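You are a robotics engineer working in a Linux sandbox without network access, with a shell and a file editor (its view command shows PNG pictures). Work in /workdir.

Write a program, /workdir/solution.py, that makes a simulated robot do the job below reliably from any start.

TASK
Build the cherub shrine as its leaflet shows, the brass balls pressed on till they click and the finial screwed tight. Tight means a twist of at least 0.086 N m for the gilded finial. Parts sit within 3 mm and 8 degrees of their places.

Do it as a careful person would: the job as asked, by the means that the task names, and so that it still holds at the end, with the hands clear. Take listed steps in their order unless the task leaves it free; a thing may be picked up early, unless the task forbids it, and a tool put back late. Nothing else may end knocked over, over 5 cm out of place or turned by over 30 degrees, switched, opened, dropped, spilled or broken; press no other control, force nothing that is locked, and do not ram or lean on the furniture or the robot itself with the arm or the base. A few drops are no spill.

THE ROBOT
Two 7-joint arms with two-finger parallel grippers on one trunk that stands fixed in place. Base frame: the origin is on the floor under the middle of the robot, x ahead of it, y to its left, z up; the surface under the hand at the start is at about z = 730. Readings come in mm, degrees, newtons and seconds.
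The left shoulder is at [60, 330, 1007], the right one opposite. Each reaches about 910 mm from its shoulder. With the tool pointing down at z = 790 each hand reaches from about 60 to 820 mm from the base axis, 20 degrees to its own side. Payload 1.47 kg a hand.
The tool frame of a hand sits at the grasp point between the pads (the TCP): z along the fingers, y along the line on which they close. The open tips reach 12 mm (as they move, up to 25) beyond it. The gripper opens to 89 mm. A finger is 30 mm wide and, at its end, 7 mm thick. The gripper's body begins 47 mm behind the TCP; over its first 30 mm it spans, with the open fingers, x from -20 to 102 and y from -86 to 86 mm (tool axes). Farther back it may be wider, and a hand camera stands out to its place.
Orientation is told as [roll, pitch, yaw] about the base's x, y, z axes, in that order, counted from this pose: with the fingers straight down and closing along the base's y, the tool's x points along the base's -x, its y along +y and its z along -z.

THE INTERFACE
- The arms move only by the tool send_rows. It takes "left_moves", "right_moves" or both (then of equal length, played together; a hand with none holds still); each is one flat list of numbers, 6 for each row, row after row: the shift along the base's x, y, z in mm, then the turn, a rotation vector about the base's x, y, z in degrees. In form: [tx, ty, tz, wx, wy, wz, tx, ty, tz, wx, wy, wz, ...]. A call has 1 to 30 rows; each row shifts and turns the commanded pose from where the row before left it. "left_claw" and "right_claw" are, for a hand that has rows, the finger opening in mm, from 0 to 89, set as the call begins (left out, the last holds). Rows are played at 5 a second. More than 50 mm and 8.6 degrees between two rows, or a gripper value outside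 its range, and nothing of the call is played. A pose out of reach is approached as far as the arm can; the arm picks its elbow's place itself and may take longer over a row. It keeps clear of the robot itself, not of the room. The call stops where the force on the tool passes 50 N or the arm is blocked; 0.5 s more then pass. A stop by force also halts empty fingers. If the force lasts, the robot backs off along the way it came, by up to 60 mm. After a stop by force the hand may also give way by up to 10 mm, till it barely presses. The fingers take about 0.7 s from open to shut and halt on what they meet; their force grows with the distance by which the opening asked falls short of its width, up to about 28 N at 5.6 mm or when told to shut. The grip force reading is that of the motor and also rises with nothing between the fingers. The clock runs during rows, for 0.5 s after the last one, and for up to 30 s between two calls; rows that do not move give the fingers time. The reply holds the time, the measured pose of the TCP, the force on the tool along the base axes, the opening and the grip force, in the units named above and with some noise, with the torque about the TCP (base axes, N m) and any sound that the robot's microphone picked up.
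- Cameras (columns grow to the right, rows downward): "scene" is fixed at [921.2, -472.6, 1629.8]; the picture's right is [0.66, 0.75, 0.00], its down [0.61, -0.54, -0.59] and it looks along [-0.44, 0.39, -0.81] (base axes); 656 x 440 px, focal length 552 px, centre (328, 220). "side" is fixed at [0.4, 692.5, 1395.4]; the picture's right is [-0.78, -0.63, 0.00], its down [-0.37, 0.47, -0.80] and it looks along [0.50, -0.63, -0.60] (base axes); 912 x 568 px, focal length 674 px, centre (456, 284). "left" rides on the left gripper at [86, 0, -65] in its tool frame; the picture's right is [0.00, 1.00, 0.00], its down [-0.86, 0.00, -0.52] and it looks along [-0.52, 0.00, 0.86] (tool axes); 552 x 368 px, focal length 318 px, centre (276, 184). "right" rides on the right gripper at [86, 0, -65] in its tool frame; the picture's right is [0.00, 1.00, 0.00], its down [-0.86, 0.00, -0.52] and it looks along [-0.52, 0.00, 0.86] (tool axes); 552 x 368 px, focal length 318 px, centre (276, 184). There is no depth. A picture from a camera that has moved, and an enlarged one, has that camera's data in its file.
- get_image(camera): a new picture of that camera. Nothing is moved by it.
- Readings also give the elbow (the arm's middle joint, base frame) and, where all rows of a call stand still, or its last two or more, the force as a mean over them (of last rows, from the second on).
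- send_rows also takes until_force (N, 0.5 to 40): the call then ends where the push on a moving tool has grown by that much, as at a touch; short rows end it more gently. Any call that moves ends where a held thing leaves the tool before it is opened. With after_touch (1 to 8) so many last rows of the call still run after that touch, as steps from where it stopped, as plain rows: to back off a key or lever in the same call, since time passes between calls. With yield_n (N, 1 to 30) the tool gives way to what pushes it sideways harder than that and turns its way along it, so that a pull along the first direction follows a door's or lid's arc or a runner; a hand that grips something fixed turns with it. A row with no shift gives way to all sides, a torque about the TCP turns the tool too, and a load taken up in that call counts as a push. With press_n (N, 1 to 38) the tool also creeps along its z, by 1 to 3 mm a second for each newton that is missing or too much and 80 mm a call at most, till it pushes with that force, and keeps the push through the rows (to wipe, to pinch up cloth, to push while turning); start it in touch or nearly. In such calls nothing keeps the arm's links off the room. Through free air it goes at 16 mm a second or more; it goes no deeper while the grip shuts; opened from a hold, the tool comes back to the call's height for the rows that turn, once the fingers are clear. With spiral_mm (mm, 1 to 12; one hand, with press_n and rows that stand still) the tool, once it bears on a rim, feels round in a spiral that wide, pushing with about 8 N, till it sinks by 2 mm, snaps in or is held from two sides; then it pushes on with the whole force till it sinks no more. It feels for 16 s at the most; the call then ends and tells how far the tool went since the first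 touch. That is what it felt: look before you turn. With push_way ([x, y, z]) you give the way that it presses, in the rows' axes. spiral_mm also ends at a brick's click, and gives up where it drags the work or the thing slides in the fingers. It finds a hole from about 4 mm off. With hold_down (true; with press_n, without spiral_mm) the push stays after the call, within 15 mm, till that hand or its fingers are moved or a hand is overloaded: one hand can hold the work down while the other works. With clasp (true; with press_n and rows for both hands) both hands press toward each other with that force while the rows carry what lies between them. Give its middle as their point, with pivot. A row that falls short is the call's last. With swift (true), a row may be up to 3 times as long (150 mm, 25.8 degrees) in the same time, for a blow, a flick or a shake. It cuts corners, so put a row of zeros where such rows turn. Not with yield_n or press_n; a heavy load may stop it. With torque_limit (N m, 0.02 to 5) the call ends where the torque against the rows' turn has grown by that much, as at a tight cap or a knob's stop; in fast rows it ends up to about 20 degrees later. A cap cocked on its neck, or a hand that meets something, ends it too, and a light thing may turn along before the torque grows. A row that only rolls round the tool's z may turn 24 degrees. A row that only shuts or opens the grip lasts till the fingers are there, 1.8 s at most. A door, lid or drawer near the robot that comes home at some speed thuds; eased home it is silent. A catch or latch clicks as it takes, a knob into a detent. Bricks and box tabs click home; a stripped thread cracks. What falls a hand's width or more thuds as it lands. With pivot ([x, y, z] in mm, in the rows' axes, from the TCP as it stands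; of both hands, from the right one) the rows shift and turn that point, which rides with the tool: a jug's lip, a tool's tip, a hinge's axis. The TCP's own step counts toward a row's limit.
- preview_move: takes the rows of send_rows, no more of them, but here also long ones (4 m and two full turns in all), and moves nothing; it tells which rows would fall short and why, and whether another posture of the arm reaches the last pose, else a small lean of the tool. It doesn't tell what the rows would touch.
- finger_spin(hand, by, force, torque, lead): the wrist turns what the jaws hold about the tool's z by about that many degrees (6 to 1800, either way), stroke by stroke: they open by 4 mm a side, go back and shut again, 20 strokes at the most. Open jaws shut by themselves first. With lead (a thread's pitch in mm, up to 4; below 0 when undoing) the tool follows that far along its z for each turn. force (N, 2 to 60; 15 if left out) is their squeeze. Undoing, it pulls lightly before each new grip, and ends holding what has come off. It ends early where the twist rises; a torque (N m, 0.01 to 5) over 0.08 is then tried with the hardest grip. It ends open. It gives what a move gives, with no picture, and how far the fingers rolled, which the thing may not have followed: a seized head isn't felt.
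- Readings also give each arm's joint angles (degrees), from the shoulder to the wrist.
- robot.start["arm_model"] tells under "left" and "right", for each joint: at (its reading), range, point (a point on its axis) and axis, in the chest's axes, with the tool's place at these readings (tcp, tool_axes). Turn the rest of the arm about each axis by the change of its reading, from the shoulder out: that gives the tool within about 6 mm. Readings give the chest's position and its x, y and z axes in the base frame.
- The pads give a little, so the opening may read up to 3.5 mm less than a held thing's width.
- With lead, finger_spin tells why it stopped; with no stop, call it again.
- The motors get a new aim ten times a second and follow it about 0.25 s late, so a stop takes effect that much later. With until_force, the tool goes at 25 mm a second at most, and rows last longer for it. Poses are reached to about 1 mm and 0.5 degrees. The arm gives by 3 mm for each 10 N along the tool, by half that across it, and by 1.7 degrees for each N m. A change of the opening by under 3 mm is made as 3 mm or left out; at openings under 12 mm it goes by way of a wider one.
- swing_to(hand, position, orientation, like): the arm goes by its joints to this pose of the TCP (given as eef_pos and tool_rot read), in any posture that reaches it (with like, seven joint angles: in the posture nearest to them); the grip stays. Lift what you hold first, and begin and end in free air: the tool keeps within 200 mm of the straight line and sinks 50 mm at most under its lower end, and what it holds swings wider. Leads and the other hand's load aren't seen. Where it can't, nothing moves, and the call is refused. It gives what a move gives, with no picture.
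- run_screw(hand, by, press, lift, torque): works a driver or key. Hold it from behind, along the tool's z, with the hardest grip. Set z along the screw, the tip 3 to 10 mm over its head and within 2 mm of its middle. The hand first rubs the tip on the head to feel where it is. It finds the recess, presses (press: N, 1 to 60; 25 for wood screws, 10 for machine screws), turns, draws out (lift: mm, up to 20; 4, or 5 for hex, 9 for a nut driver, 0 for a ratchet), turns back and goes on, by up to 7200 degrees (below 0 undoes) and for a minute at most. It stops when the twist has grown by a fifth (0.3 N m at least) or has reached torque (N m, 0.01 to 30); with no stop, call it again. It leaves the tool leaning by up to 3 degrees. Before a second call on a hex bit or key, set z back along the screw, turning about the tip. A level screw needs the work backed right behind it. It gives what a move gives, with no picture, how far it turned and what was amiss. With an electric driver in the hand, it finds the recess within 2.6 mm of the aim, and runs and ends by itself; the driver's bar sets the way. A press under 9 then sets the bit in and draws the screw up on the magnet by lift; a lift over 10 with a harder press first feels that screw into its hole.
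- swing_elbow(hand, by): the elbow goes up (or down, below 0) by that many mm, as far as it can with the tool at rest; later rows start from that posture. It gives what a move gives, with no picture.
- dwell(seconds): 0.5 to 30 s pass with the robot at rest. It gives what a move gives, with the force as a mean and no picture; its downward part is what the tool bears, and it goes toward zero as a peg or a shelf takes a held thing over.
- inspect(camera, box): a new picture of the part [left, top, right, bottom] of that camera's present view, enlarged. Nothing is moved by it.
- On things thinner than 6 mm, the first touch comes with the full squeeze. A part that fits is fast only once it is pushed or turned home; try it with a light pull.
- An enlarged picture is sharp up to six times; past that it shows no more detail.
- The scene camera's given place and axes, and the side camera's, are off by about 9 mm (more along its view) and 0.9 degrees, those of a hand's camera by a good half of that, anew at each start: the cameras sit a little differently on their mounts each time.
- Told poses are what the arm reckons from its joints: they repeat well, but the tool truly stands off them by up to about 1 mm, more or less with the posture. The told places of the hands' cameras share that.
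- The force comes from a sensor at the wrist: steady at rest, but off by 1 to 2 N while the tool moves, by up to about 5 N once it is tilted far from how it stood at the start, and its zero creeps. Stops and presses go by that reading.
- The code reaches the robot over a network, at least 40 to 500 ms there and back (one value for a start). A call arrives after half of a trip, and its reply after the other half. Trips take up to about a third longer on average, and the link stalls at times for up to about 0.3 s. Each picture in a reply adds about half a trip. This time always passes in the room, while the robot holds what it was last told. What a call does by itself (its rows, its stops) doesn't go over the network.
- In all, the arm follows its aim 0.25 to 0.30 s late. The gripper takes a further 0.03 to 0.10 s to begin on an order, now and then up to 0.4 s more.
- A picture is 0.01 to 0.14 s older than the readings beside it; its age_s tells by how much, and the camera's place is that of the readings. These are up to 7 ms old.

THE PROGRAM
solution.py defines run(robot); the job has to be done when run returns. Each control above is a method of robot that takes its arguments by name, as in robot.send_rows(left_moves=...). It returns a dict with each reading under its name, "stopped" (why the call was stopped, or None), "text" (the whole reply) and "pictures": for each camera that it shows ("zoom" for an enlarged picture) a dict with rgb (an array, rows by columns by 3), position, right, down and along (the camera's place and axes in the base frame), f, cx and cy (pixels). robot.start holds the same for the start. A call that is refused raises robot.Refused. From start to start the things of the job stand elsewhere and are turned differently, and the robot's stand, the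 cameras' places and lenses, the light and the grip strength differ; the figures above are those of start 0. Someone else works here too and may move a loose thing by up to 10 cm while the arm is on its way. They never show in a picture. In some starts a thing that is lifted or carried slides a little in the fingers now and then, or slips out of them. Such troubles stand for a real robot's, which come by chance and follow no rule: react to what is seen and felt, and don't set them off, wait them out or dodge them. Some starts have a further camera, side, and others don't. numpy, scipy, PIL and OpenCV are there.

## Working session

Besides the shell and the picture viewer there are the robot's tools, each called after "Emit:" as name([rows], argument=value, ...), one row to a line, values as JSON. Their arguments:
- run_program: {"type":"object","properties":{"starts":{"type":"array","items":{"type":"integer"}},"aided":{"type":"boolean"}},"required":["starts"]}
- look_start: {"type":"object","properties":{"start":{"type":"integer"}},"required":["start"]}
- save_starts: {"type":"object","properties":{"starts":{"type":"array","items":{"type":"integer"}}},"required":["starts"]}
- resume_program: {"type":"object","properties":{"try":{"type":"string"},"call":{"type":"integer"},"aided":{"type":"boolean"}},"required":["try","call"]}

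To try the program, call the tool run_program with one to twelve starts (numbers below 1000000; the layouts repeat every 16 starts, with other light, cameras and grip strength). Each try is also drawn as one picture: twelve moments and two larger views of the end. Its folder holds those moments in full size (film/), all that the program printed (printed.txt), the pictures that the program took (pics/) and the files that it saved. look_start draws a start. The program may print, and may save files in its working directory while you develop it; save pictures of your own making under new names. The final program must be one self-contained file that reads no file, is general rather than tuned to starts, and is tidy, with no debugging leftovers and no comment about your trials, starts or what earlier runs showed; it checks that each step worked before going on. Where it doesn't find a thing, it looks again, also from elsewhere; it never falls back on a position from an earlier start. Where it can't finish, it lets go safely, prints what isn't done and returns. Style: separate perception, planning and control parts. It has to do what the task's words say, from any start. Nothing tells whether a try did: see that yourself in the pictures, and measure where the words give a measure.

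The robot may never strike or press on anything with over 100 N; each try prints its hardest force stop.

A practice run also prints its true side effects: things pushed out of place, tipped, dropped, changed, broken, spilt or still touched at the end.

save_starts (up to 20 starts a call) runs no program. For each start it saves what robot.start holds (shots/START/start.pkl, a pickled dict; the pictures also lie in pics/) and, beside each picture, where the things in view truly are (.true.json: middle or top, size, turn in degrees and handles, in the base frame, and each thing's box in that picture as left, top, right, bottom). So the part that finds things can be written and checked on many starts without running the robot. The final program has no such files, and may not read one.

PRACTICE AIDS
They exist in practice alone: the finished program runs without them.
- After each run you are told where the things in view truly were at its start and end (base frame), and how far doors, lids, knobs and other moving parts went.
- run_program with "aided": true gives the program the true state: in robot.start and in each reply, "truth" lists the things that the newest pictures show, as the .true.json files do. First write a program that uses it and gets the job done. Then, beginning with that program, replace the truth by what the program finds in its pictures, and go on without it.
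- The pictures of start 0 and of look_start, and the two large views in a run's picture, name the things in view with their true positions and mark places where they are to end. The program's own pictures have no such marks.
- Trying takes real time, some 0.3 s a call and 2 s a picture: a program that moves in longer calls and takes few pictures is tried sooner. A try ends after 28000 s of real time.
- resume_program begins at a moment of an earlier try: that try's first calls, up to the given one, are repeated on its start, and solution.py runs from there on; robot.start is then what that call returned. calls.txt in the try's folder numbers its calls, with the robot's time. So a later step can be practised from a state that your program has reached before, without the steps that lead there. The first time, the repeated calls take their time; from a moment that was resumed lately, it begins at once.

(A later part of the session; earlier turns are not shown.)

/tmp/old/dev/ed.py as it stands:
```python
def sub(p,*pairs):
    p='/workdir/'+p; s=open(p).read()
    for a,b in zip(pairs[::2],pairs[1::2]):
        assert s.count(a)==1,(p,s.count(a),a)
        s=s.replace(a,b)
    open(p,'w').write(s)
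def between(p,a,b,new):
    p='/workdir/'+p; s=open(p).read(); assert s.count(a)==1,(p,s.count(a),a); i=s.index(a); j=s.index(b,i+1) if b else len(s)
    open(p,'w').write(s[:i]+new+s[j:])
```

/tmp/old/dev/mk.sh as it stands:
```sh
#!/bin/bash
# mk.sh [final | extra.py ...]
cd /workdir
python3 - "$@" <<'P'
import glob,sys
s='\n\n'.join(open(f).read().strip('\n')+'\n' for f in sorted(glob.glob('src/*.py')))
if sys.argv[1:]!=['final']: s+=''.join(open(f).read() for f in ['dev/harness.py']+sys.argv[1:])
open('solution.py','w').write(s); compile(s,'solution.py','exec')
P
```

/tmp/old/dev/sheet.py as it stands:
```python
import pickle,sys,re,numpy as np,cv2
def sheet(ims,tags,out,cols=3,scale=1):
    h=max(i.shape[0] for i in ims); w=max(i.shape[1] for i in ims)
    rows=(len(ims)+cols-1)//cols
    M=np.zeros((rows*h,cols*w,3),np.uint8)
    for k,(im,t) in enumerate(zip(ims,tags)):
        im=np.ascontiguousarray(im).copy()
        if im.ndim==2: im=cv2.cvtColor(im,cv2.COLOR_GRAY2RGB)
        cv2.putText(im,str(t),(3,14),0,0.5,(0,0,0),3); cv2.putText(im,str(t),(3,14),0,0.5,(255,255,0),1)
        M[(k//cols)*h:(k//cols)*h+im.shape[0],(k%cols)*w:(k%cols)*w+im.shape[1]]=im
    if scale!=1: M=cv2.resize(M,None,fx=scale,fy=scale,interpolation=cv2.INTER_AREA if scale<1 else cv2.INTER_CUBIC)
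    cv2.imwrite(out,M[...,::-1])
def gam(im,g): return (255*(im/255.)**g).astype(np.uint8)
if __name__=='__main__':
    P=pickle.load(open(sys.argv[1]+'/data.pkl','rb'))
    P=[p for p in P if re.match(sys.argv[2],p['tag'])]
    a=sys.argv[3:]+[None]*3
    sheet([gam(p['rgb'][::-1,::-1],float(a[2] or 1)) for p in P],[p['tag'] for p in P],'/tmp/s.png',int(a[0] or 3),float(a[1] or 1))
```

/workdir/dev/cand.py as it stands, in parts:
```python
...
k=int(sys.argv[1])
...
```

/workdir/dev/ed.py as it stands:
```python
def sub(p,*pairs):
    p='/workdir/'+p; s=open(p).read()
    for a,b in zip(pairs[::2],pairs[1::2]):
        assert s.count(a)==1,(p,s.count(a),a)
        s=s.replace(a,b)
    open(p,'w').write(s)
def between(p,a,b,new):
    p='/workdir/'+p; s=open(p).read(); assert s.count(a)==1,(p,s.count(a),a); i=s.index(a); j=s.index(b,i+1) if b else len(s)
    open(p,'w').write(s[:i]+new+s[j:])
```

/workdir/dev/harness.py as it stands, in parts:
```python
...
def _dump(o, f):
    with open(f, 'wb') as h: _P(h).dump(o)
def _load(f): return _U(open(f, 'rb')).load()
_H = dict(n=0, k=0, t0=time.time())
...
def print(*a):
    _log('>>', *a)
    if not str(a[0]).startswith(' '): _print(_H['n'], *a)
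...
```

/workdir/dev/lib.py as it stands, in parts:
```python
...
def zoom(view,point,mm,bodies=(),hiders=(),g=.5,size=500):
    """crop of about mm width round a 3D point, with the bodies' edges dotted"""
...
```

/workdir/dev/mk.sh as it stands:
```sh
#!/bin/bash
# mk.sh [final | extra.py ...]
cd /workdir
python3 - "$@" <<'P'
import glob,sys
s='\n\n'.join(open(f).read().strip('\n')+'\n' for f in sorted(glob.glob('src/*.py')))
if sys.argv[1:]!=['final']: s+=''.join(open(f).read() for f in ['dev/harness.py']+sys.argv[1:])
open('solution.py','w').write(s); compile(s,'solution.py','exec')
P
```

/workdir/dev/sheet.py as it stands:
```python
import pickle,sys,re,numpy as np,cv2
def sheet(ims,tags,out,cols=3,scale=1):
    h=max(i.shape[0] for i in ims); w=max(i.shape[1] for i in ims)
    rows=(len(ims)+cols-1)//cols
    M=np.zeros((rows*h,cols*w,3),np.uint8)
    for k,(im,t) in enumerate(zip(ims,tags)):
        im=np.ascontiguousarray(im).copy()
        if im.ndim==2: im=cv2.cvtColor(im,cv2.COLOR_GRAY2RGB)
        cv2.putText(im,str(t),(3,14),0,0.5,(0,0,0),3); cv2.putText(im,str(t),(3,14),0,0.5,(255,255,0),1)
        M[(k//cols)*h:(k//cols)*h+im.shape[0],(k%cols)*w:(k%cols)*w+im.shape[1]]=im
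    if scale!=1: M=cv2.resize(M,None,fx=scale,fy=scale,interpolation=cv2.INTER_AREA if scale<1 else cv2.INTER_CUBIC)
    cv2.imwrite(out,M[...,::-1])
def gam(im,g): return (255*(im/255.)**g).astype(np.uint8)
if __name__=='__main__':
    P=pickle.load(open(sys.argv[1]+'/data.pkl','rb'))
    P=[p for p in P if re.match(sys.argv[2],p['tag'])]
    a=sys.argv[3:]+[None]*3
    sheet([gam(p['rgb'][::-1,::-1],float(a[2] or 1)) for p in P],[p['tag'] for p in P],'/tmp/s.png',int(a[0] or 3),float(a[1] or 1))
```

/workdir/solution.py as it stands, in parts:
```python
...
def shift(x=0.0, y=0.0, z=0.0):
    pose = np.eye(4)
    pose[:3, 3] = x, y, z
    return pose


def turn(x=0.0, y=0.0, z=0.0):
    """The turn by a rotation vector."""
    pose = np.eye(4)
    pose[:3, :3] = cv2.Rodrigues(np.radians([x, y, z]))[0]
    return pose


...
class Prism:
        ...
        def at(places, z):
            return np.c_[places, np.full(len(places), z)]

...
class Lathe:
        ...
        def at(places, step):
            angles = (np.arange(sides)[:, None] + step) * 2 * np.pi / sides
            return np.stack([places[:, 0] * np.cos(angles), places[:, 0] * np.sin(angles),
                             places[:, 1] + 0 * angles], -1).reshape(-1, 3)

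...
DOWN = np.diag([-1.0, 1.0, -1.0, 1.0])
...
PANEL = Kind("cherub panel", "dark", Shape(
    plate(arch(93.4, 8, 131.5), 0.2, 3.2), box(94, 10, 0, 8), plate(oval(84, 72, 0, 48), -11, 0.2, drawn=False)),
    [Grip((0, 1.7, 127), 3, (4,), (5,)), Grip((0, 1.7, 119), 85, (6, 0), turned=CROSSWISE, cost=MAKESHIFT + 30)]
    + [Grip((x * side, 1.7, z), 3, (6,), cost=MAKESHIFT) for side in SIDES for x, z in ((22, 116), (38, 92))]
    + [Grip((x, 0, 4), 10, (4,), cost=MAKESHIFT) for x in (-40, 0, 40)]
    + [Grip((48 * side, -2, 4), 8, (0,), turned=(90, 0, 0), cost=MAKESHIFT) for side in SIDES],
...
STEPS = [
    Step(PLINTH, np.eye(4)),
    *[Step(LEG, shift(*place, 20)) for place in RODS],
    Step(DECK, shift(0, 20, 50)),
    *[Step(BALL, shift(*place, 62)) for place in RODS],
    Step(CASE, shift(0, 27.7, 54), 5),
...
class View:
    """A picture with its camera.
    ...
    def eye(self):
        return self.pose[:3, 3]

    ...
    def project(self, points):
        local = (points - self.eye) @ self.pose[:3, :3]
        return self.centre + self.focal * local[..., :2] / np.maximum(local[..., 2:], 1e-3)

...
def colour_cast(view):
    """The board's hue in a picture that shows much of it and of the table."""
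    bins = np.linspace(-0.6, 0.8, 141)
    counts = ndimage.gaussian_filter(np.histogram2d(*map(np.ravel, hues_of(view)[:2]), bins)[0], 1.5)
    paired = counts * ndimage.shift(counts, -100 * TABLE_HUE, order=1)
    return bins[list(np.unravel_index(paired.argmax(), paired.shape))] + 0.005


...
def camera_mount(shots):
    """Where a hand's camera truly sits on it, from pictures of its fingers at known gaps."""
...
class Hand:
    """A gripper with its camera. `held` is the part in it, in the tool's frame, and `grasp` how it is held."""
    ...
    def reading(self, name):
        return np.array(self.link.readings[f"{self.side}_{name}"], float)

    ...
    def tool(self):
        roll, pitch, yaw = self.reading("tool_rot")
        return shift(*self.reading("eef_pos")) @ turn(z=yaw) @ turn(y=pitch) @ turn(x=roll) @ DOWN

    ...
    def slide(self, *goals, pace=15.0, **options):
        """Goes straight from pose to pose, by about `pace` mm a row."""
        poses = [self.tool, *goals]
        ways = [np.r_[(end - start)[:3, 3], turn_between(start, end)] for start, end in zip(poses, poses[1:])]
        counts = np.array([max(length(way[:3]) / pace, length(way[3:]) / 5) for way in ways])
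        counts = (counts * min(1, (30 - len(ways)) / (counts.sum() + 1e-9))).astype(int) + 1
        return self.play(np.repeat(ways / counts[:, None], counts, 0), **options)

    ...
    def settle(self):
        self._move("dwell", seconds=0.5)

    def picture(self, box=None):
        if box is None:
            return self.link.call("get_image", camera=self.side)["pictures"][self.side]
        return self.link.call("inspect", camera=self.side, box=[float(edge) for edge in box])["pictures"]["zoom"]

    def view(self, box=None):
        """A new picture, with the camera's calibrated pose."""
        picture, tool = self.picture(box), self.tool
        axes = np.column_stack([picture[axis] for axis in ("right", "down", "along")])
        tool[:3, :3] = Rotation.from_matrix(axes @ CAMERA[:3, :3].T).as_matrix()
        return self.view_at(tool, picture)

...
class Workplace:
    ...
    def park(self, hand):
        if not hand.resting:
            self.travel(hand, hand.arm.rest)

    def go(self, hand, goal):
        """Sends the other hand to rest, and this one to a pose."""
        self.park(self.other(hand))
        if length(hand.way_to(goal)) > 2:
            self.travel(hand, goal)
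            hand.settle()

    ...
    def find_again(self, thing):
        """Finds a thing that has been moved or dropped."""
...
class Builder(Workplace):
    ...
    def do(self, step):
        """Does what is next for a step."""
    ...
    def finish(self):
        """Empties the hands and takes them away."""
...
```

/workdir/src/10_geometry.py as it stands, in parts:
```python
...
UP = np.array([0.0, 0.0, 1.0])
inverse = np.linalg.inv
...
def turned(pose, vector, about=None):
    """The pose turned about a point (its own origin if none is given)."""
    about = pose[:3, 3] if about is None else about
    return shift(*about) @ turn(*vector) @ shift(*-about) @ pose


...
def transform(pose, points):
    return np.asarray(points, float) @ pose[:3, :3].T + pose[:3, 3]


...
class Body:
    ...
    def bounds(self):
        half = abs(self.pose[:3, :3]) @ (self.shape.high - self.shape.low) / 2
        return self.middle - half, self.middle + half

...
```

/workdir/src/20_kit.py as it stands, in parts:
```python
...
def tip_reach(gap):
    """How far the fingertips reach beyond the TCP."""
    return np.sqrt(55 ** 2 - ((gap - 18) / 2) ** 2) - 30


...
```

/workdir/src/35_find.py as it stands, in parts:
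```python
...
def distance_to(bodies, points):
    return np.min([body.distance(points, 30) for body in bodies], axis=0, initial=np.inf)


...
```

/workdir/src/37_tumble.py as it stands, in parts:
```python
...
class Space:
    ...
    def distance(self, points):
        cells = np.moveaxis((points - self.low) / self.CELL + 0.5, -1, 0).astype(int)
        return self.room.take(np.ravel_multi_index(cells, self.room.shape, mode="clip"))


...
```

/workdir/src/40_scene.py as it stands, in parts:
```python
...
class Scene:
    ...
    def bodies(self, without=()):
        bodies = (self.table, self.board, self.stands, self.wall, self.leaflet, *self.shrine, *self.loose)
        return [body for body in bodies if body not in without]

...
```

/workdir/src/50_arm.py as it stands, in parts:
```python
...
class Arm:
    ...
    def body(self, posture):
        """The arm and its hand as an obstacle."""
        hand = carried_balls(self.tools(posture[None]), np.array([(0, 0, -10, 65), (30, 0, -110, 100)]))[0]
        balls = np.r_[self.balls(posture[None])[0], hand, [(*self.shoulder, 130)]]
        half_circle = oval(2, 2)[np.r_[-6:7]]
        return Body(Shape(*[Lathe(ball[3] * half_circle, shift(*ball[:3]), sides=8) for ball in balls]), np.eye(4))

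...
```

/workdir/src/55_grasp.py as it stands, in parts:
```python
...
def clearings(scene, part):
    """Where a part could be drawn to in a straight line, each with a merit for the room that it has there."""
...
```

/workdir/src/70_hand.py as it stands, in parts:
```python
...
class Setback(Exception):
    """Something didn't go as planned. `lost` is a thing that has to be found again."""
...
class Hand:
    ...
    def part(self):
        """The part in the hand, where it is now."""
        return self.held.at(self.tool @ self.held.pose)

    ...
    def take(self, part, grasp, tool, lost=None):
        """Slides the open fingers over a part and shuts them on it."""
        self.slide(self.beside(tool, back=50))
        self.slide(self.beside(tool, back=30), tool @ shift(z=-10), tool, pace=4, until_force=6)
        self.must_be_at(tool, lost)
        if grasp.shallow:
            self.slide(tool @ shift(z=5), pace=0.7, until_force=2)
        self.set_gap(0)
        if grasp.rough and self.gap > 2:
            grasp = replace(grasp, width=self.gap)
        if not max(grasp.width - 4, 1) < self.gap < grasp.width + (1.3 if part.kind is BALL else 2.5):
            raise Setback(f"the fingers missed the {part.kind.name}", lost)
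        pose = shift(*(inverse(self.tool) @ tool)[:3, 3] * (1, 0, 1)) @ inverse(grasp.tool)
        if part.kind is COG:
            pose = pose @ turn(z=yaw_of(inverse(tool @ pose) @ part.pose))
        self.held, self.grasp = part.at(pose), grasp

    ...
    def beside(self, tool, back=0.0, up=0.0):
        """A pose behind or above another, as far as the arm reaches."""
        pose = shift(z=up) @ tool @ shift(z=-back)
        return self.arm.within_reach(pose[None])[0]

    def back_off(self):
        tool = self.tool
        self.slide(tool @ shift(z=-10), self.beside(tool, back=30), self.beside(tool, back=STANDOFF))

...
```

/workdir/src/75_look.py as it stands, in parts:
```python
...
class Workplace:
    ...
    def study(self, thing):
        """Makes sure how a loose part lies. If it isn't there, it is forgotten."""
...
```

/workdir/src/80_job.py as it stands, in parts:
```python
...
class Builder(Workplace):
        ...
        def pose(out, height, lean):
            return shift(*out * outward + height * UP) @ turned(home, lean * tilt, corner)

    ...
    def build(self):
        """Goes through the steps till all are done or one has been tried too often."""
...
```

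```bash
cd /workdir; grep -n "^CK.* do " runs/053_start101/log.txt | grep -i panel; grep -m3 "STOCK" runs/053_start101/log.txt | cut -c1-300; cat > dev/x9.py <<'P'

def _resume(robot):
    import glob
    cks = sorted(glob.glob('/workdir/runs/053_start101/ck/*_do.pkl'))
    b = next(x[0] for x in map(_load, cks) if x[1].kind is PANEL)
    b.barred = []; b.studied = set()
    for hand in b.hands.values():
        hand.link.readings.update({k: v for k, v in robot.start.items() if k != 'pictures'})
    if os.path.exists('/tmp/b117.pkl'):
        b = _load('/tmp/b117.pkl'); b.barred = []
        for hand in b.hands.values(): hand.link.readings.update({k: v for k, v in robot.start.items() if k != 'pictures'})
        b.finish()
    else:
        for hand in b.hands.values(): b.park(hand)
        for hand in b.hands.values():
            b.go(hand, shift(400, 170 * hand.arm.outward, 1180) @ DOWN @ turn(y=-40))
            hand.lens = hand.picture(); shots = []
            for gap, box in ((60, (96, 128, 456, 368)), (25, (141, 188, 411, 368))):
                hand.set_gap(gap); shots.append((hand.view(box), hand.gap))
            hand.mount = camera_mount(shots)
            hand.slide(shift(330, 170 * hand.arm.outward, 1180) @ DOWN, claw=15); hand.settle()
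            hand.cast = colour_cast(hand.view())
        b.find_again(b.scene.shrine[0])
        old = [t for t in b.scene.loose if t.kind is PANEL][0]
        b.scene.loose.remove(old)
        b.find_again(old.at(shift(592, -25, 742)))
        _dump(b, 'b117.pkl')
    set_gap = Hand.set_gap
    def peek(hand, opening):
        if opening == 0:
            for cam in ('scene', 'side'):
                v = robot.get_image(camera=cam)['pictures'][cam]
                T = np.eye(4); T[:3] = np.column_stack([v[k] for k in ('right', 'down', 'along', 'position')])
                c = View(v, T).project(hand.tool[:3, 3]); box = [float(x) for x in (c[0] - 60, c[1] - 40, c[0] + 60, c[1] + 40)]
                robot.inspect(camera=cam, box=box)
            hand.picture((141, 188, 411, 368))
        set_gap(hand, opening)
        if opening == 0: hand.picture((141, 188, 411, 368)); _print('gap', hand.gap, hand.reading('force'))
    Hand.set_gap = peek
    try: b.do(STEPS[11]); _print('ok')
    except Setback as e: _print(e)
P
dev/mk.sh dev/x9.py
```

```text
602:CK 400 do cherub panel
STOCK 23.9s {} plinth [607, 30, 777] up1.0 s0.79; cherub panel [669, -249, 808] up1.0 s0.68; medallion [591, -238, 764] up1.0 s0.69; wing [591, -119, 775] up1.0 s0.62; wing [662, -120, 775] up1.0 s0.78; timer case [590, 541, 753] up0.2 s0.38; deck [513, 311, 758] up1.0 s0.75; ball [629, -167, 752] u
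STOCK 2.1s {} timer case [590, 543, 755] up0.0 s0.55
```

Emit:
resume_program(try="056_start117", call=418, aided=true)

```text
start 117: the program ran to its end; ended at 792 s after 71 calls; force stops 0; side effects: shrine panel is still touched; picture: runs/058_start117/film.png
truly, at the start (base frame, mm): black plinth middle [606.0, 28.0, 777.0], turned -10.0 degrees; turned leg middle [703.0, 243.0, 757.0], turned -168.0 degrees; turned leg middle [696.0, 197.0, 757.0], turned -44.0 degrees; turned leg middle [450.0, 99.0, 757.0], turned 73.0 degrees; turned leg middle [397.0, 408.0, 757.0], turned 30.0 degrees; black deck middle [513.0, 308.0, 757.0], turned -15.0 degrees; gilded timer case middle [591.0, 540.0, 755.0], turned -174.0 degrees; cherub panel middle [667.0, -250.0, 807.0], turned -90.0 degrees; resin wing middle [660.0, -122.0, 775.0], turned -90.0 degrees; candle cup middle [418.0, -37.0, 753.0], turned 135.0 degrees; little candle middle [558.0, -82.0, 766.0], turned 56.0 degrees; resin wing middle [590.0, -122.0, 775.0], turned -90.0 degrees; candle cup middle [426.0, 35.0, 753.0], turned -63.0 degrees; little candle middle [602.0, -293.0, 766.0], turned 7.0 degrees; halo cog middle [377.0, 177.0, 748.0], turned 85.0 degrees; oval medallion middle [590.0, -240.0, 764.0], turned -90.0 degrees
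truly, at the end (base frame, mm): black plinth middle [606.0, 29.0, 777.0], turned -10.0 degrees; turned leg middle [535.0, 31.0, 777.0], turned 177.0 degrees; turned leg middle [684.0, 66.0, 777.0], turned -29.0 degrees; turned leg middle [546.0, 90.0, 777.0], turned 73.0 degrees; turned leg middle [674.0, 7.0, 777.0], turned 29.0 degrees; black deck middle [609.0, 48.0, 807.0], turned -10.0 degrees; gilded timer case middle [610.0, 55.0, 870.0], turned -10.0 degrees; cherub panel middle [584.0, -34.0, 799.0], turned -13.0 degrees; resin wing middle [660.0, -122.0, 775.0], turned -90.0 degrees; candle cup middle [418.0, -37.0, 753.0], turned 135.0 degrees; little candle middle [536.0, -156.0, 749.0], turned -17.0 degrees; resin wing middle [590.0, -122.0, 775.0], turned -90.0 degrees; candle cup middle [426.0, 35.0, 753.0], turned -63.0 degrees; little candle middle [602.0, -293.0, 766.0], turned 7.0 degrees; halo cog middle [377.0, 177.0, 748.0], turned 85.0 degrees; oval medallion middle [590.0, -240.0, 764.0], turned -90.0 degrees
gap 0.0 [0.1 0.3 3.4]
the fingers missed the cherub panel
calls 71 robot s 791.4 real 136 cpu 20
```

```bash
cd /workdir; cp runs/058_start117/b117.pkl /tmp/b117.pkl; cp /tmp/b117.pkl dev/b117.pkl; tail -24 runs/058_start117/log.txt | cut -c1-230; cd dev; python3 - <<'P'
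import cv2, numpy as np, glob
from sheet import sheet, gam
n=sorted(glob.glob('/workdir/runs/058_start117/pics/*zoom.png'))[-4:]
sheet([gam(cv2.imread(k)[...,::-1],.55) for k in n],[k[-12:] for k in n],'/tmp/s.png',2,1.3)
P
```

```text
55 r inspect {'box': [136.1, 78.1, 441.8, 281.8]}
CK 55 fallen
>> fallen r20 cherub panel [585, -19, 791] up0.6 s0.56
  FIT 0055_005_fallen_panel sup 0.56 ext 0 moved [0. 0. 0. 0. 0. 0.]
CK 55 do cherub panel
MOVE left cherub panel [585, -19, 791] up0.6 s0.56 -> [ 430.    0. 1080.] cost 463.8 w 8 lean 38.0 43.0
56 t774/836 r swing_to  -> [284.7 -425.4 1129.5] [-0.2 0.0 179.9] F[0.2 -0.2 -0.3] g14.8  
57 t776/837 l swing_to  -> [374.6 279.8 1083.0] [11.1 -16.5 84.2] F[0.4 -0.1 0.2] g15.2  
58 t779/840 l swing_to  -> [502.1 -93.0 826.8] [38.5 -0.2 -10.0] F[0.1 0.0 0.4] g15.2  
59 t780/841 l dwell  -> [502.3 -92.8 827.1] [38.5 -0.2 -9.9] F[0.2 0.0 0.5] g15.2  
60 t782/842 l send_rows {moves: 2x[0.0 0.0 0.0 0.0 0.0 0.0] claw: 19.0} -> [502.3 -92.8 827.1] [38.5 -0.2 -9.9] F[0.2 0.0 0.5] g19.2  
61 l inspect {'box': [217.5, 172.7, 481.5, 348.7]}
  FIT 0061_006_pick_panel sup 0.78 ext 412 moved [ 0.92  1.75 -0.99 -0.3  -0.18 -0.41]
62 t783/843 l send_rows {moves: 2x[11.1 2.0 -16.6 -0.4 -0.1 -0.6]} -> [513.0 -90.5 810.2] [37.7 -0.2 -10.6] F[0.1 -0.1 0.3] g19.2  
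63 t787/846 l send_rows {until_force: 6 moves: 13x[14.2 19.3 -39.0 0.4 -0.2 0.1]} -> [527.6 -72.0 771.8] [38.1 -0.5 -10.6] F[0.2 0.0 0.5] g19.2  
64 t788/851 l send_rows {until_force: 2 moves: 9x[0.2 3.8 -4.5 0.0 0.1 0.1]} -> [527.1 -70.5 771.2] [38.2 -0.4 -10.5] F[0.1 0.1 1.2] g19.2 T[-0.05 0.01 0.02] stopped in row 5 (left hand): TOUCH
65 s get_image {}
66 s inspect {'box': [238.9, 218.3, 358.9, 298.3]}
67 s get_image {}
68 s inspect {'box': [493.6, 279.1, 613.6, 359.1]}
69 l inspect {'box': [141.0, 188.0, 411.0, 368.0]}
70 t791/870 l send_rows {moves: 2x[0.0 0.0 0.0 0.0 0.0 0.0] claw: 0.0} -> [527.7 -70.9 773.2] [38.2 -0.7 -10.6] F[0.1 0.3 3.4] g0.0  
71 l inspect {'box': [141.0, 188.0, 411.0, 368.0]}
  TRUE cherub panel [584. -34. 800.] -13.0 35 2
```

View /tmp/s.png

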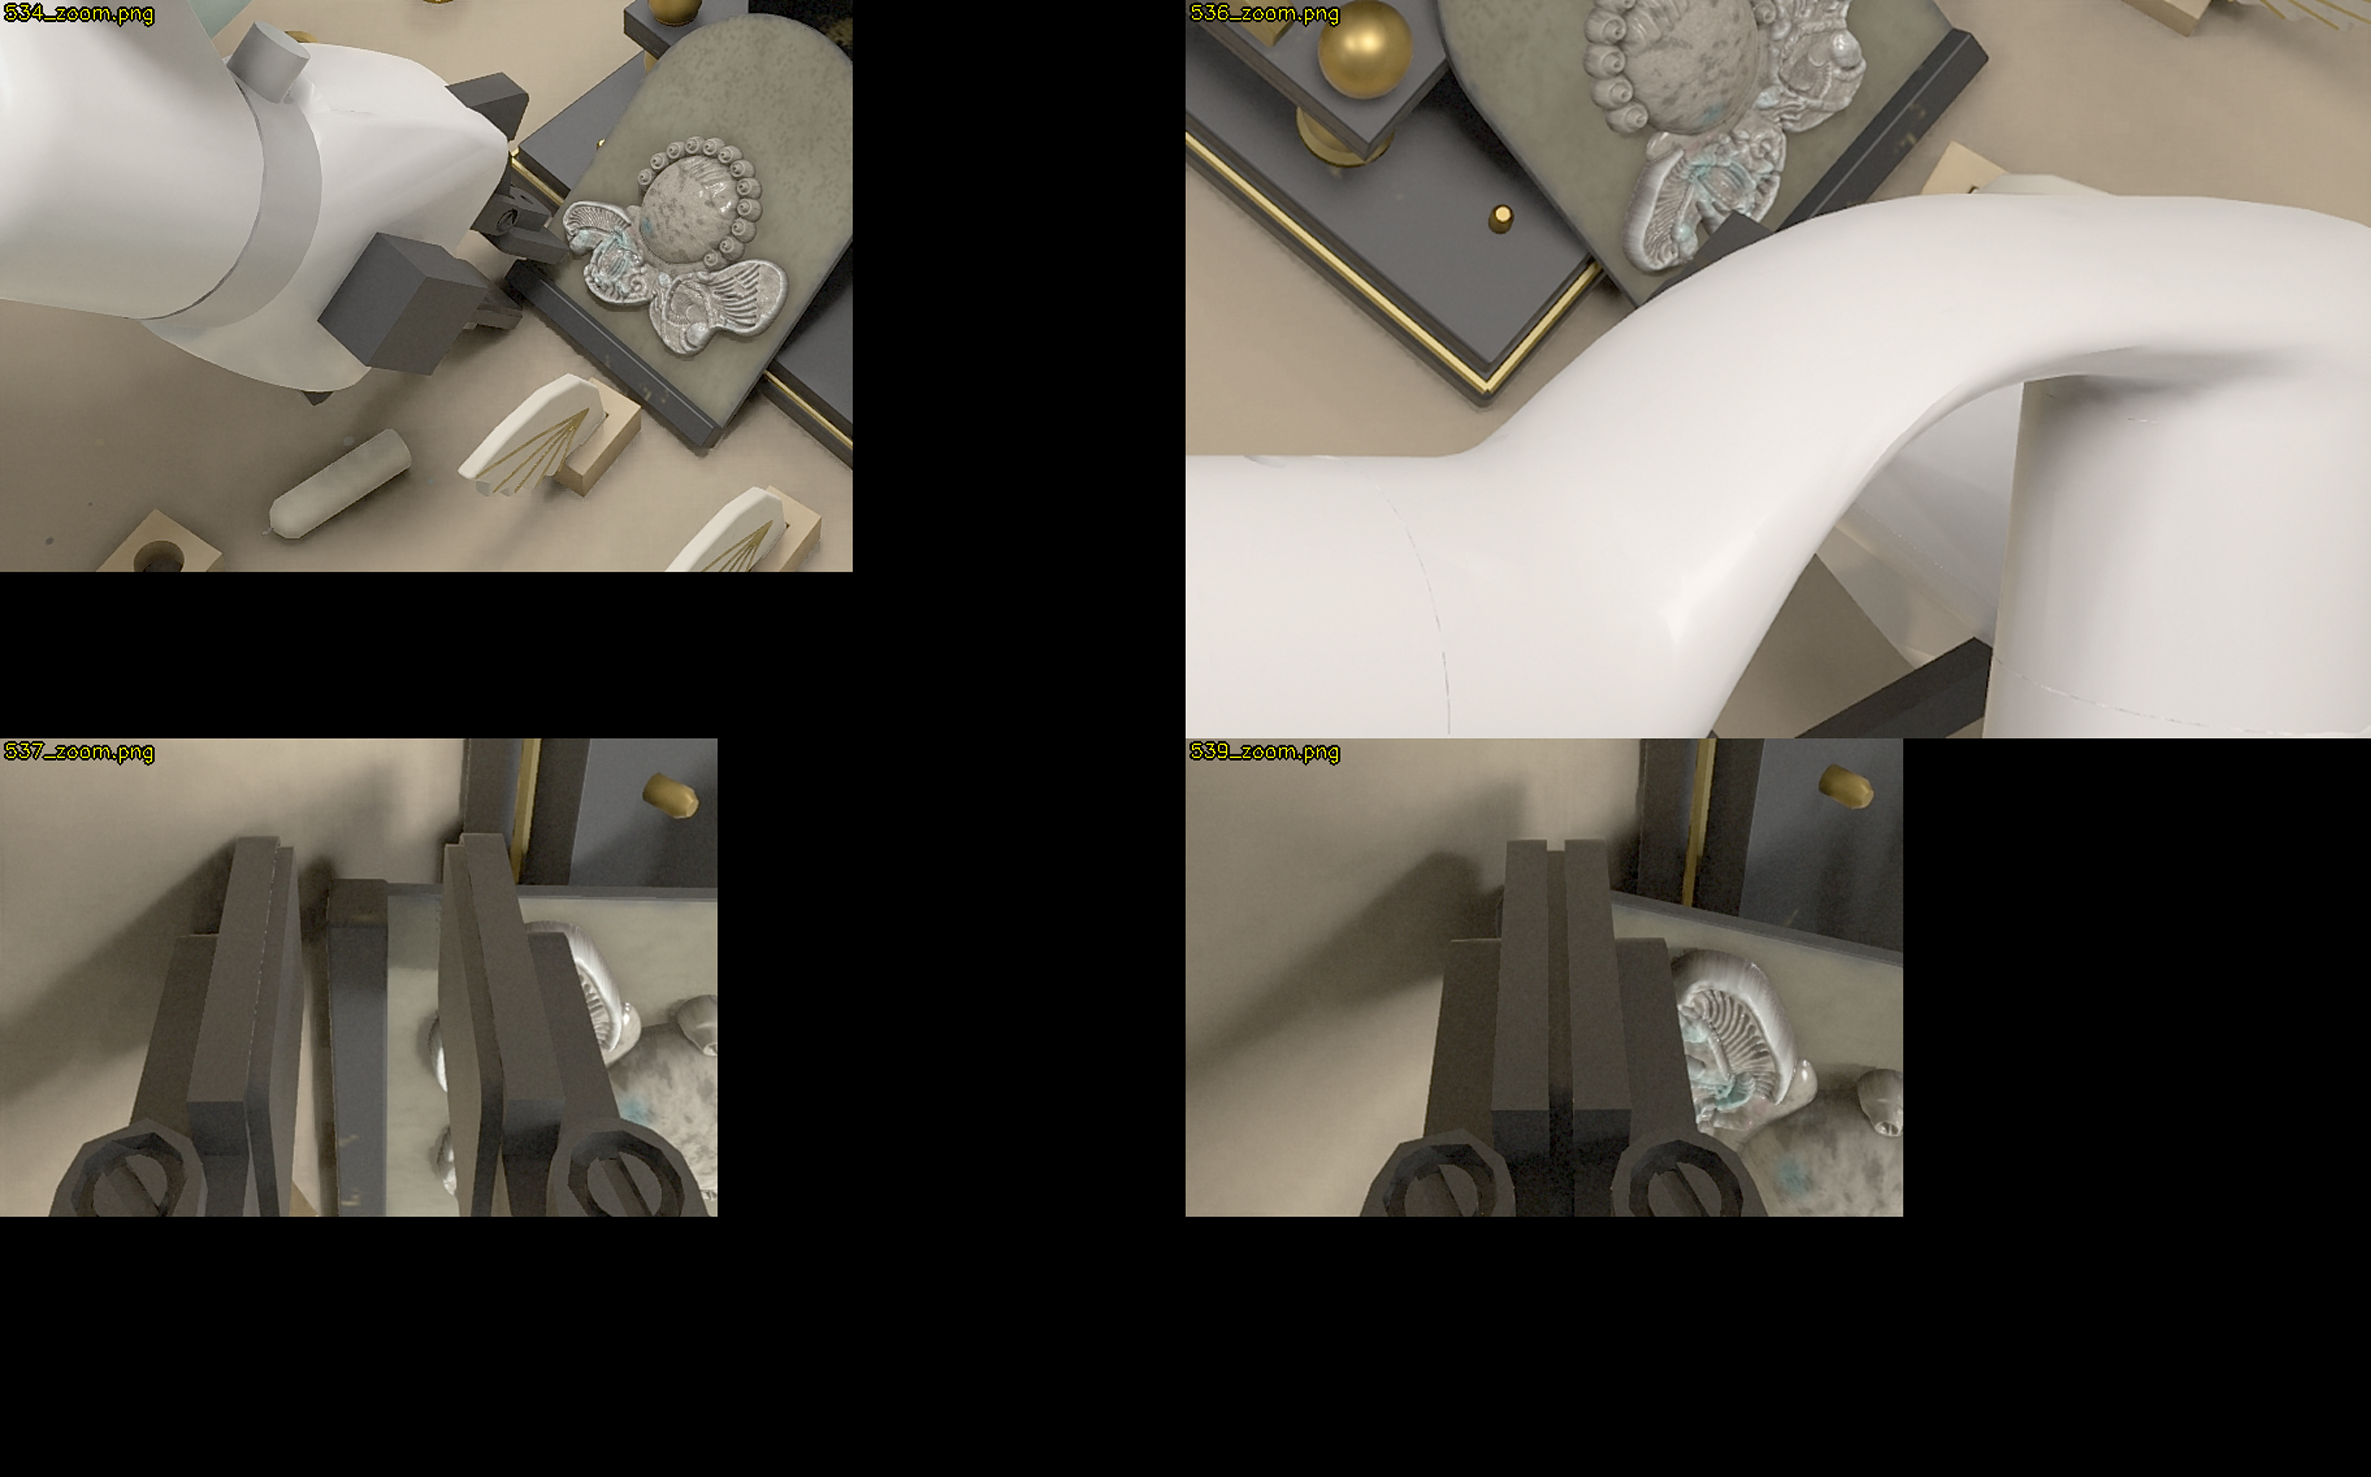

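```bash
cd /workdir; for f in runs/0[345]*/log.txt; do awk -v f=$f '/^MOVE .*panel/ && !/ w 3 lean [0-9]\.0| up1.0/ {print f, $0; n=NR} n && NR<n+60 && /^>> Step|^CK .* seat/ {print "     ", $0; n=0}' $f; done | cut -c1-170 | tail -70; cd dev; python3 - <<'P'
from lib import *
b,_=ld(glob.glob('/workdir/runs/058_start117/ck/0055_do*')[0]); sc=b.scene; part=[t for t in sc.loose if t.kind is PANEL][0]
marks=part.marks; others=[body for body in sc.bodies([part]) if body.bounds[1][2] > marks[:, 2].min() + 4]
print(marks[:,2].min(), [(getattr(getattr(o,'kind',0),'name','?'), round(o.distance(marks).min(),1)) for o in others if o.distance(marks).min()<40])
print(len(clearings(sc,part)))
for bearing in range(0,360,20):
    path = np.linspace(0, transform(turn(z=bearing), (100, 0, 0)), 11)
    print(bearing, distance_to(others, np.concatenate(marks + path[:, None])).reshape(len(path), -1).min(1).round(1))
P
```

```text
runs/045_start68/log.txt MOVE left cherub panel [627, 46, 786] up0.6 s0.66 -> [ 430.    0. 1080.] cost 460.4 w 8 lean 32.0 43.0
      CK 77 seat cherub panel
runs/046_start23/log.txt MOVE right cherub panel [496, -318, 777] up0.5 s0.59 -> [ 430.    0. 1080.] cost 492.5 w 85 lean 7.0 37.0
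      >> Step 11: the fingers missed the cherub panel.
runs/046_start23/log.txt MOVE left cherub panel [491, -264, 754] up0.1 s0.61 -> [ 430.    0. 1080.] cost 483.9 w 85 lean 4.0 45.0
      >> Step 11: the left arm has no clear way.
runs/046_start26/log.txt MOVE right cherub panel [546, -266, 775] up0.5 s0.63 -> [466.   3. 864.] cost 17.3 w 3 lean 63.0 15.0
      CK 604 seat cherub panel
runs/046_start30/log.txt MOVE left cherub panel [546, -200, 774] up0.5 s0.52 -> [397.   9. 865.] cost 6.4 w 3 lean 62.0 0.0
      CK 551 seat cherub panel
runs/046_start31/log.txt MOVE left cherub panel [596, -317, 777] up0.5 s0.63 -> [485. -50. 865.] cost 6.2 w 3 lean 61.0 0.0
      CK 1687 seat cherub panel
runs/047_start83/log.txt MOVE left cherub panel [505, 33, 786] up0.6 s0.64 -> [ 430.    0. 1080.] cost 460.4 w 8 lean 33.0 48.0
      >> Step 11: the fingers missed the cherub panel.
runs/047_start83/log.txt MOVE left cherub panel [503, 34, 785] up0.6 s0.64 -> [ 430.    0. 1080.] cost 460.4 w 8 lean 32.0 48.0
      >> Step 11: the cherub panel slipped out of the fingers.
runs/047_start83/log.txt MOVE left cherub panel [504, 162, 763] up-0.0 s0.75 -> [ 430.    0. 1080.] cost 457.8 w 8 lean 19.0 32.0
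      CK 750 seat cherub panel
runs/048_start88/log.txt MOVE left cherub panel [413, -172, 760] up0.0 s0.74 -> [ 430.    0. 1080.] cost 454.1 w 8 lean 0.0 43.0
      CK 612 seat cherub panel
runs/053_start107/log.txt MOVE right cherub panel [443, -65, 783] up0.5 s0.73 -> [467. 103. 865.] cost 7.5 w 3 lean 58.0 8.0
      >> Step 11: the fingers missed the cherub panel.
runs/053_start107/log.txt MOVE left cherub panel [422, -57, 757] up0.1 s0.76 -> [ 430.    0. 1080.] cost 455.0 w 8 lean 6.0 40.0
      CK 655 seat cherub panel
runs/054_start17/log.txt MOVE right cherub panel [657, -254, 751] up-0.2 s0.72 -> [ 430.    0. 1080.] cost 456.7 w 8 lean 13.0 45.0
      CK 588 seat cherub panel
runs/054_start25/log.txt MOVE left cherub panel [498, -186, 778] up0.5 s0.57 -> [466. 100. 865.] cost 7.7 w 3 lean 59.0 8.0
      CK 448 seat cherub panel
runs/058_start117/log.txt MOVE left cherub panel [585, -19, 791] up0.6 s0.56 -> [ 430.    0. 1080.] cost 463.8 w 8 lean 38.0 43.0
742.1010720060074 [('?', np.float64(6.3)), ('plinth', np.float64(6.7)), ('leg', np.float64(14.4)), ('leg', np.float64(31.0)), ('deck', np.float64(2.4)), ('ball', np.float64(7.1)), ('ball', np.float64(29.7)), ('timer case', np.float64(-3.2)), ('wing', np.float64(12.6)), ('wing', np.float64(37.5))]
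5
0 [ -3.2  -5.   -6.8  -8.6 -10.4 -11.8 -11.1 -10.9  -7.1  -5.2  -4.4]
20 [ -3.2  -8.2 -13.3 -18.3 -23.  -24.4 -24.8 -24.  -22.3 -17.  -12.7]
40 [ -3.2 -10.9 -18.6 -25.  -24.5 -23.3 -20.  -16.5 -12.7  -9.8  -9.8]
60 [ -3.2 -12.6 -22.  -23.3 -17.4 -12.3 -13.  -13.  -13.   -9.8  -6.1]
80 [ -3.2 -13.2 -23.2 -24.  -19.  -13.5 -13.  -13.  -12.2  -6.2  -5.1]
100 [ -3.2 -12.6 -21.9 -24.7 -23.5 -19.5 -14.3 -12.2 -12.2  -9.9  -6.2]
120 [ -3.2 -10.8 -18.4 -24.9 -24.5 -23.5 -20.2 -16.6 -13.   -9.   -5.4]
140 [ -3.2  -8.1 -13.1 -16.9 -19.2 -18.3 -18.2 -14.3  -9.6  -5.4  -5.4]
160 [-3.2 -4.9 -6.5 -8.  -7.3 -6.9 -4.3 -3.  -4.5 -5.2 -5. ]
180 [-3.2 -1.4 -3.  -1.8  1.6  5.5  6.   4.3  2.4  2.6  4.8]
200 [-3.2  1.9 -3.6 -6.3 -3.5  3.7 11.8 15.8 20.8 22.6 20.8]
220 [-3.2 -0.1 -3.2 -6.3 -6.7 -4.9  2.7 10.3  7.1 -0.6 -3.3]
240 [-3.2 -2.3 -4.2 -5.3 -6.6 -3.3 -2.2 -2.6 -2.4 -2.9 -3.2]
260 [-3.2 -3.5 -6.3 -6.6 -4.9 -1.1  0.7 -0.3 -1.6 -3.4 -3.3]
280 [-3.2 -3.5 -2.7 -5.2 -5.2 -3.1  1.5  2.4 -3.2 -0.2  4. ]
300 [-3.2 -0.4 -6.4 -6.4 -5.2 -5.2 -3.9 -2.7 -2.8 -1.3 -2.3]
320 [-3.2  1.8 -3.4 -2.3 -6.4 -6.7 -6.4 -6.5 -6.5 -0.2  3. ]
340 [-3.2 -1.5  0.2 -0.3 -6.3 -6.3 -5.1 -6.3 -5.2 -6.6 -5.2]
```

```bash
cd /workdir; cat > dev/x10.py <<'P'

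def _resume(robot):
    b = _load('/tmp/b117.pkl'); b.barred = []
    for hand in b.hands.values(): hand.link.readings.update({k: v for k, v in robot.start.items() if k != 'pictures'})
    b.finish()
    V = {}
    def take(self, part, grasp, tool, lost=None):
        out = np.sign((inverse(part.pose) @ tool)[0, 3])
        pad = transform(tool, tip_reach(8) * UP)
        tool = shift(*part.pose[:3, 0] * out * V.get('out', 0)) @ turned(tool, part.pose[:3, 0] * V.get('roll', 0), pad)
        def depth(): return (transform(inverse(part.pose), transform(self.tool, tip_reach(self.gap) * UP))).round(1)
        self.slide(self.beside(tool, back=50))
        self.slide(self.beside(tool, back=30), tool @ shift(z=-10), tool, pace=4, until_force=6)
        self.slide(tool @ shift(z=5), pace=0.7, until_force=2); d = [depth()]
        if V.get('half'):
            self.set_gap(grasp.width + 4.5); self.slide(self.tool @ shift(z=4), pace=0.7, until_force=V['half']); d.append(depth())
        self.picture((141, 188, 411, 368))
        self.set_gap(0); self.settle(); self.picture((141, 188, 411, 368))
        _print(V, *d, 'gap', self.gap, self.reading('force'), [(t['centre'], t['tilt']) for t in _H['truth'] if 'panel' in t['name']])
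        self.set_gap(19); self.back_off()
        raise Setback('test', lost)
    Hand.take = take
    for v in [dict(half=2), dict(half=2, out=6), dict(out=6), dict(half=2, roll=8), dict(half=2, roll=-8), dict(half=5), dict(), dict(half=2), dict(half=2, out=6)]:
        V.clear(); V.update(v); b.barred = []
        try: b.do(STEPS[11])
        except Setback as e:
            if 'test' not in str(e): _print(e)
        b.study([t for t in b.scene.loose if t.kind is PANEL][0])
P
dev/mk.sh dev/x10.py
```

```text
(no output)
```

Emit:
resume_program(try="056_start117", call=418, aided=true)

```text
start 117: the program ran to its end; ended at 1259 s after 429 calls; force stops 0; side effects: none; picture: runs/059_start117/film.png
truly, at the start (base frame, mm): black plinth middle [606.0, 28.0, 777.0], turned -10.0 degrees; turned leg middle [703.0, 243.0, 757.0], turned -168.0 degrees; turned leg middle [696.0, 197.0, 757.0], turned -44.0 degrees; turned leg middle [450.0, 99.0, 757.0], turned 73.0 degrees; turned leg middle [397.0, 408.0, 757.0], turned 30.0 degrees; black deck middle [513.0, 308.0, 757.0], turned -15.0 degrees; gilded timer case middle [591.0, 540.0, 755.0], turned -174.0 degrees; cherub panel middle [667.0, -250.0, 807.0], turned -90.0 degrees; resin wing middle [660.0, -122.0, 775.0], turned -90.0 degrees; candle cup middle [418.0, -37.0, 753.0], turned 135.0 degrees; little candle middle [558.0, -82.0, 766.0], turned 56.0 degrees; resin wing middle [590.0, -122.0, 775.0], turned -90.0 degrees; candle cup middle [426.0, 35.0, 753.0], turned -63.0 degrees; little candle middle [602.0, -293.0, 766.0], turned 7.0 degrees; halo cog middle [377.0, 177.0, 748.0], turned 85.0 degrees; oval medallion middle [590.0, -240.0, 764.0], turned -90.0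 degrees
truly, at the end (base frame, mm): black plinth middle [606.0, 29.0, 777.0], turned -10.0 degrees; turned leg middle [535.0, 31.0, 777.0], turned 177.0 degrees; turned leg middle [684.0, 66.0, 777.0], turned -29.0 degrees; turned leg middle [674.0, 7.0, 777.0], turned 29.0 degrees; black deck middle [609.0, 48.0, 807.0], turned -10.0 degrees; gilded timer case middle [611.0, 55.0, 870.0], turned -10.0 degrees; cherub panel middle [579.0, -91.0, 787.0], turned -10.0 degrees; resin wing middle [660.0, -122.0, 775.0], turned -90.0 degrees; candle cup middle [418.0, -37.0, 753.0], turned 135.0 degrees; little candle middle [536.0, -156.0, 749.0], turned -17.0 degrees; resin wing middle [590.0, -122.0, 775.0], turned -90.0 degrees; candle cup middle [426.0, 35.0, 753.0], turned -63.0 degrees; little candle middle [602.0, -293.0, 766.0], turned 7.0 degrees; halo cog middle [377.0, 177.0, 748.0], turned 85.0 degrees; oval medallion middle [590.0, -240.0, 764.0], turned -90.0 degrees; brass ball middle [536.0, 31.0, 815.0], turned -102.0 degrees
{'half': 2} [-47.7  -4.6   4.8] [-47.4  -2.    4.6] gap 8.7 [0.3 0.  0.6] [([585.0, -18.0, 791.0], 49)]
{'half': 2, 'out': 6} [-54.4  -5.1   4. ] [-53.9  -2.9   3.5] gap 8.4 [ 0.1 -0.1  0.4] [([585.0, -19.0, 791.0], 49)]
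{'out': 6} [-53.   -5.7   4. ] gap 0.0 [-0.3 -0.5  1.5] [([586.0, -20.0, 790.0], 50)]
{'half': 2, 'roll': 8} [-54.8  -3.2   8.7] [-55.3   0.4   9.8] gap 8.7 [ 0.3 -0.1  0.5] [([590.0, -17.0, 792.0], 48)]
{'half': 2, 'roll': -8} [-48.1  -2.9   4.1] [-47.6  -2.    3.3] gap 8.4 [ 0.1 -0.1  0.4] [([588.0, -17.0, 792.0], 47)]
{'half': 5} [-48.9  -5.8   4.2] [-48.9  -3.6   3.2] gap 8.4 [-0.2 -0.5  0.9] [([589.0, -16.0, 792.0], 47)]
{} [-47.9  -2.7   4.6] gap 0.0 [ 0.2 -0.2  0.4] [([581.0, -71.0, 806.0], 14)]
calls 429 robot s 1258.2 real 843 cpu 108
```

```bash
cd /workdir/dev; python3 - <<'P'
from ed import *
sub('src/70_hand.py',
'''        if grasp.shallow:
            self.slide(tool @ shift(z=5), pace=0.7, until_force=2)
        self.set_gap(0)
''','''        if grasp.shallow:  # The open fingers may land on a relief, so they feel on when nearly shut.
            self.slide(tool @ shift(z=5), pace=0.7, until_force=2)
            self.set_gap(grasp.width + 4.5)
            self.slide(self.tool @ shift(z=4), pace=0.7, until_force=2)
        self.set_gap(0)
''')
P
cd ..; grep -n "^>>\|^MOVE\|^STOCK\|TRUE cherub" runs/059_start117/log.txt | tail -22 | cut -c1-200
```

```text
19:MOVE left cherub panel [585, -19, 791] up0.6 s0.56 -> [ 430.    0. 1080.] cost 463.8 w 8 lean 38.0 43.0
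50:>> fallen r20 cherub panel [584, -17, 791] up0.7 s0.70
53:MOVE left cherub panel [584, -17, 791] up0.7 s0.70 -> [ 430.    0. 1080.] cost 463.8 w 8 lean 39.0 43.0
82:>> fallen r20 cherub panel [585, -17, 791] up0.7 s0.70
85:MOVE left cherub panel [585, -17, 791] up0.7 s0.70 -> [ 430.    0. 1080.] cost 463.8 w 8 lean 39.0 43.0
112:>> fallen r20 cherub panel [585, -19, 790] up0.6 s0.69
115:MOVE left cherub panel [585, -19, 790] up0.6 s0.69 -> [ 430.    0. 1080.] cost 463.7 w 8 lean 38.0 43.0
146:>> fallen r20 cherub panel [588, -16, 792] up0.7 s0.69
149:MOVE left cherub panel [588, -16, 792] up0.7 s0.69 -> [ 430.    0. 1080.] cost 465.9 w 8 lean 39.0 43.0
181:>> fallen r20 cherub panel [588, -15, 792] up0.7 s0.64
184:MOVE left cherub panel [588, -15, 792] up0.7 s0.64 -> [ 430.    0. 1080.] cost 469.0 w 8 lean 40.0 43.0
216:>> fallen r20 cherub panel [589, -15, 793] up0.7 s0.64
219:MOVE left cherub panel [589, -15, 793] up0.7 s0.64 -> [ 430.    0. 1080.] cost 474.3 w 8 lean 40.0 32.0
234:  TRUE cherub panel [581. -71. 806.] -22.0 14 2
241:  TRUE cherub panel [579. -91. 787.] -10.0 47 3
251:>> fallen r20 cherub panel [597, -97, 789] up0.6 s0.24
312:STOCK 12.2s {'wing': -1} plinth [606, 28, 777] up1.0 s0.79; medallion [591, -238, 764] up1.0 s0.69; wing [662, -120, 775] up1.0 s0.78; finial [653, 321, 755] up0.0 s0.52; candle [603, -292, 769] u
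383:STOCK 4.8s {'wing': -1} plinth [606, 28, 777] up1.0 s0.79; medallion [591, -238, 764] up1.0 s0.69; wing [662, -120, 775] up1.0 s0.78; finial [653, 321, 755] up0.0 s0.52; candle [603, -292, 769] up
396:>> fallen r20 cherub panel [634, 0, 764] up0.1 s0.37
457:STOCK 12.4s {'wing': -1} plinth [606, 28, 777] up1.0 s0.79; medallion [591, -238, 764] up1.0 s0.69; wing [662, -120, 775] up1.0 s0.78; finial [653, 321, 755] up0.0 s0.52; candle [603, -292, 769] u
528:STOCK 4.5s {'wing': -1} plinth [606, 28, 777] up1.0 s0.79; medallion [591, -238, 764] up1.0 s0.69; wing [662, -120, 775] up1.0 s0.78; finial [653, 321, 755] up0.0 s0.52; candle [603, -292, 769] up
541:>> fallen r20 cherub panel [633, 0, 768] up0.1 s0.38
```

```bash
cd /workdir/dev; python3 - <<'P'
from ed import *
sub('src/70_hand.py',
'''        if grasp.shallow:  # The open fingers may land on a relief, so they feel on when nearly shut.
            self.slide(tool @ shift(z=5), pace=0.7, until_force=2)
            self.set_gap(grasp.width + 4.5)
            self.slide(self.tool @ shift(z=4), pace=0.7, until_force=2)
''','''        if grasp.shallow:
            self.slide(tool @ shift(z=5), pace=0.7, until_force=2)
            if grasp.width < 10:  # Beside the panel's foot a finger lands on the relief; nearly shut, it gets deeper.
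                self.set_gap(grasp.width + 4.5)
                self.slide(self.tool @ shift(z=4), pace=0.7, until_force=2)
''')
P
cd ..; cat > dev/x11.py <<'P'

def _resume(robot):
    b = _load('/tmp/b117.pkl'); b.barred = []
    for hand in b.hands.values(): hand.link.readings.update({k: v for k, v in robot.start.items() if k != 'pictures'})
    b.finish(); b.build(); b.finish(); print(len(b.scene.shrine), b.faults)
P
dev/mk.sh dev/x11.py; awk 'length>120' src/*.py
```

```text
(no output)
```

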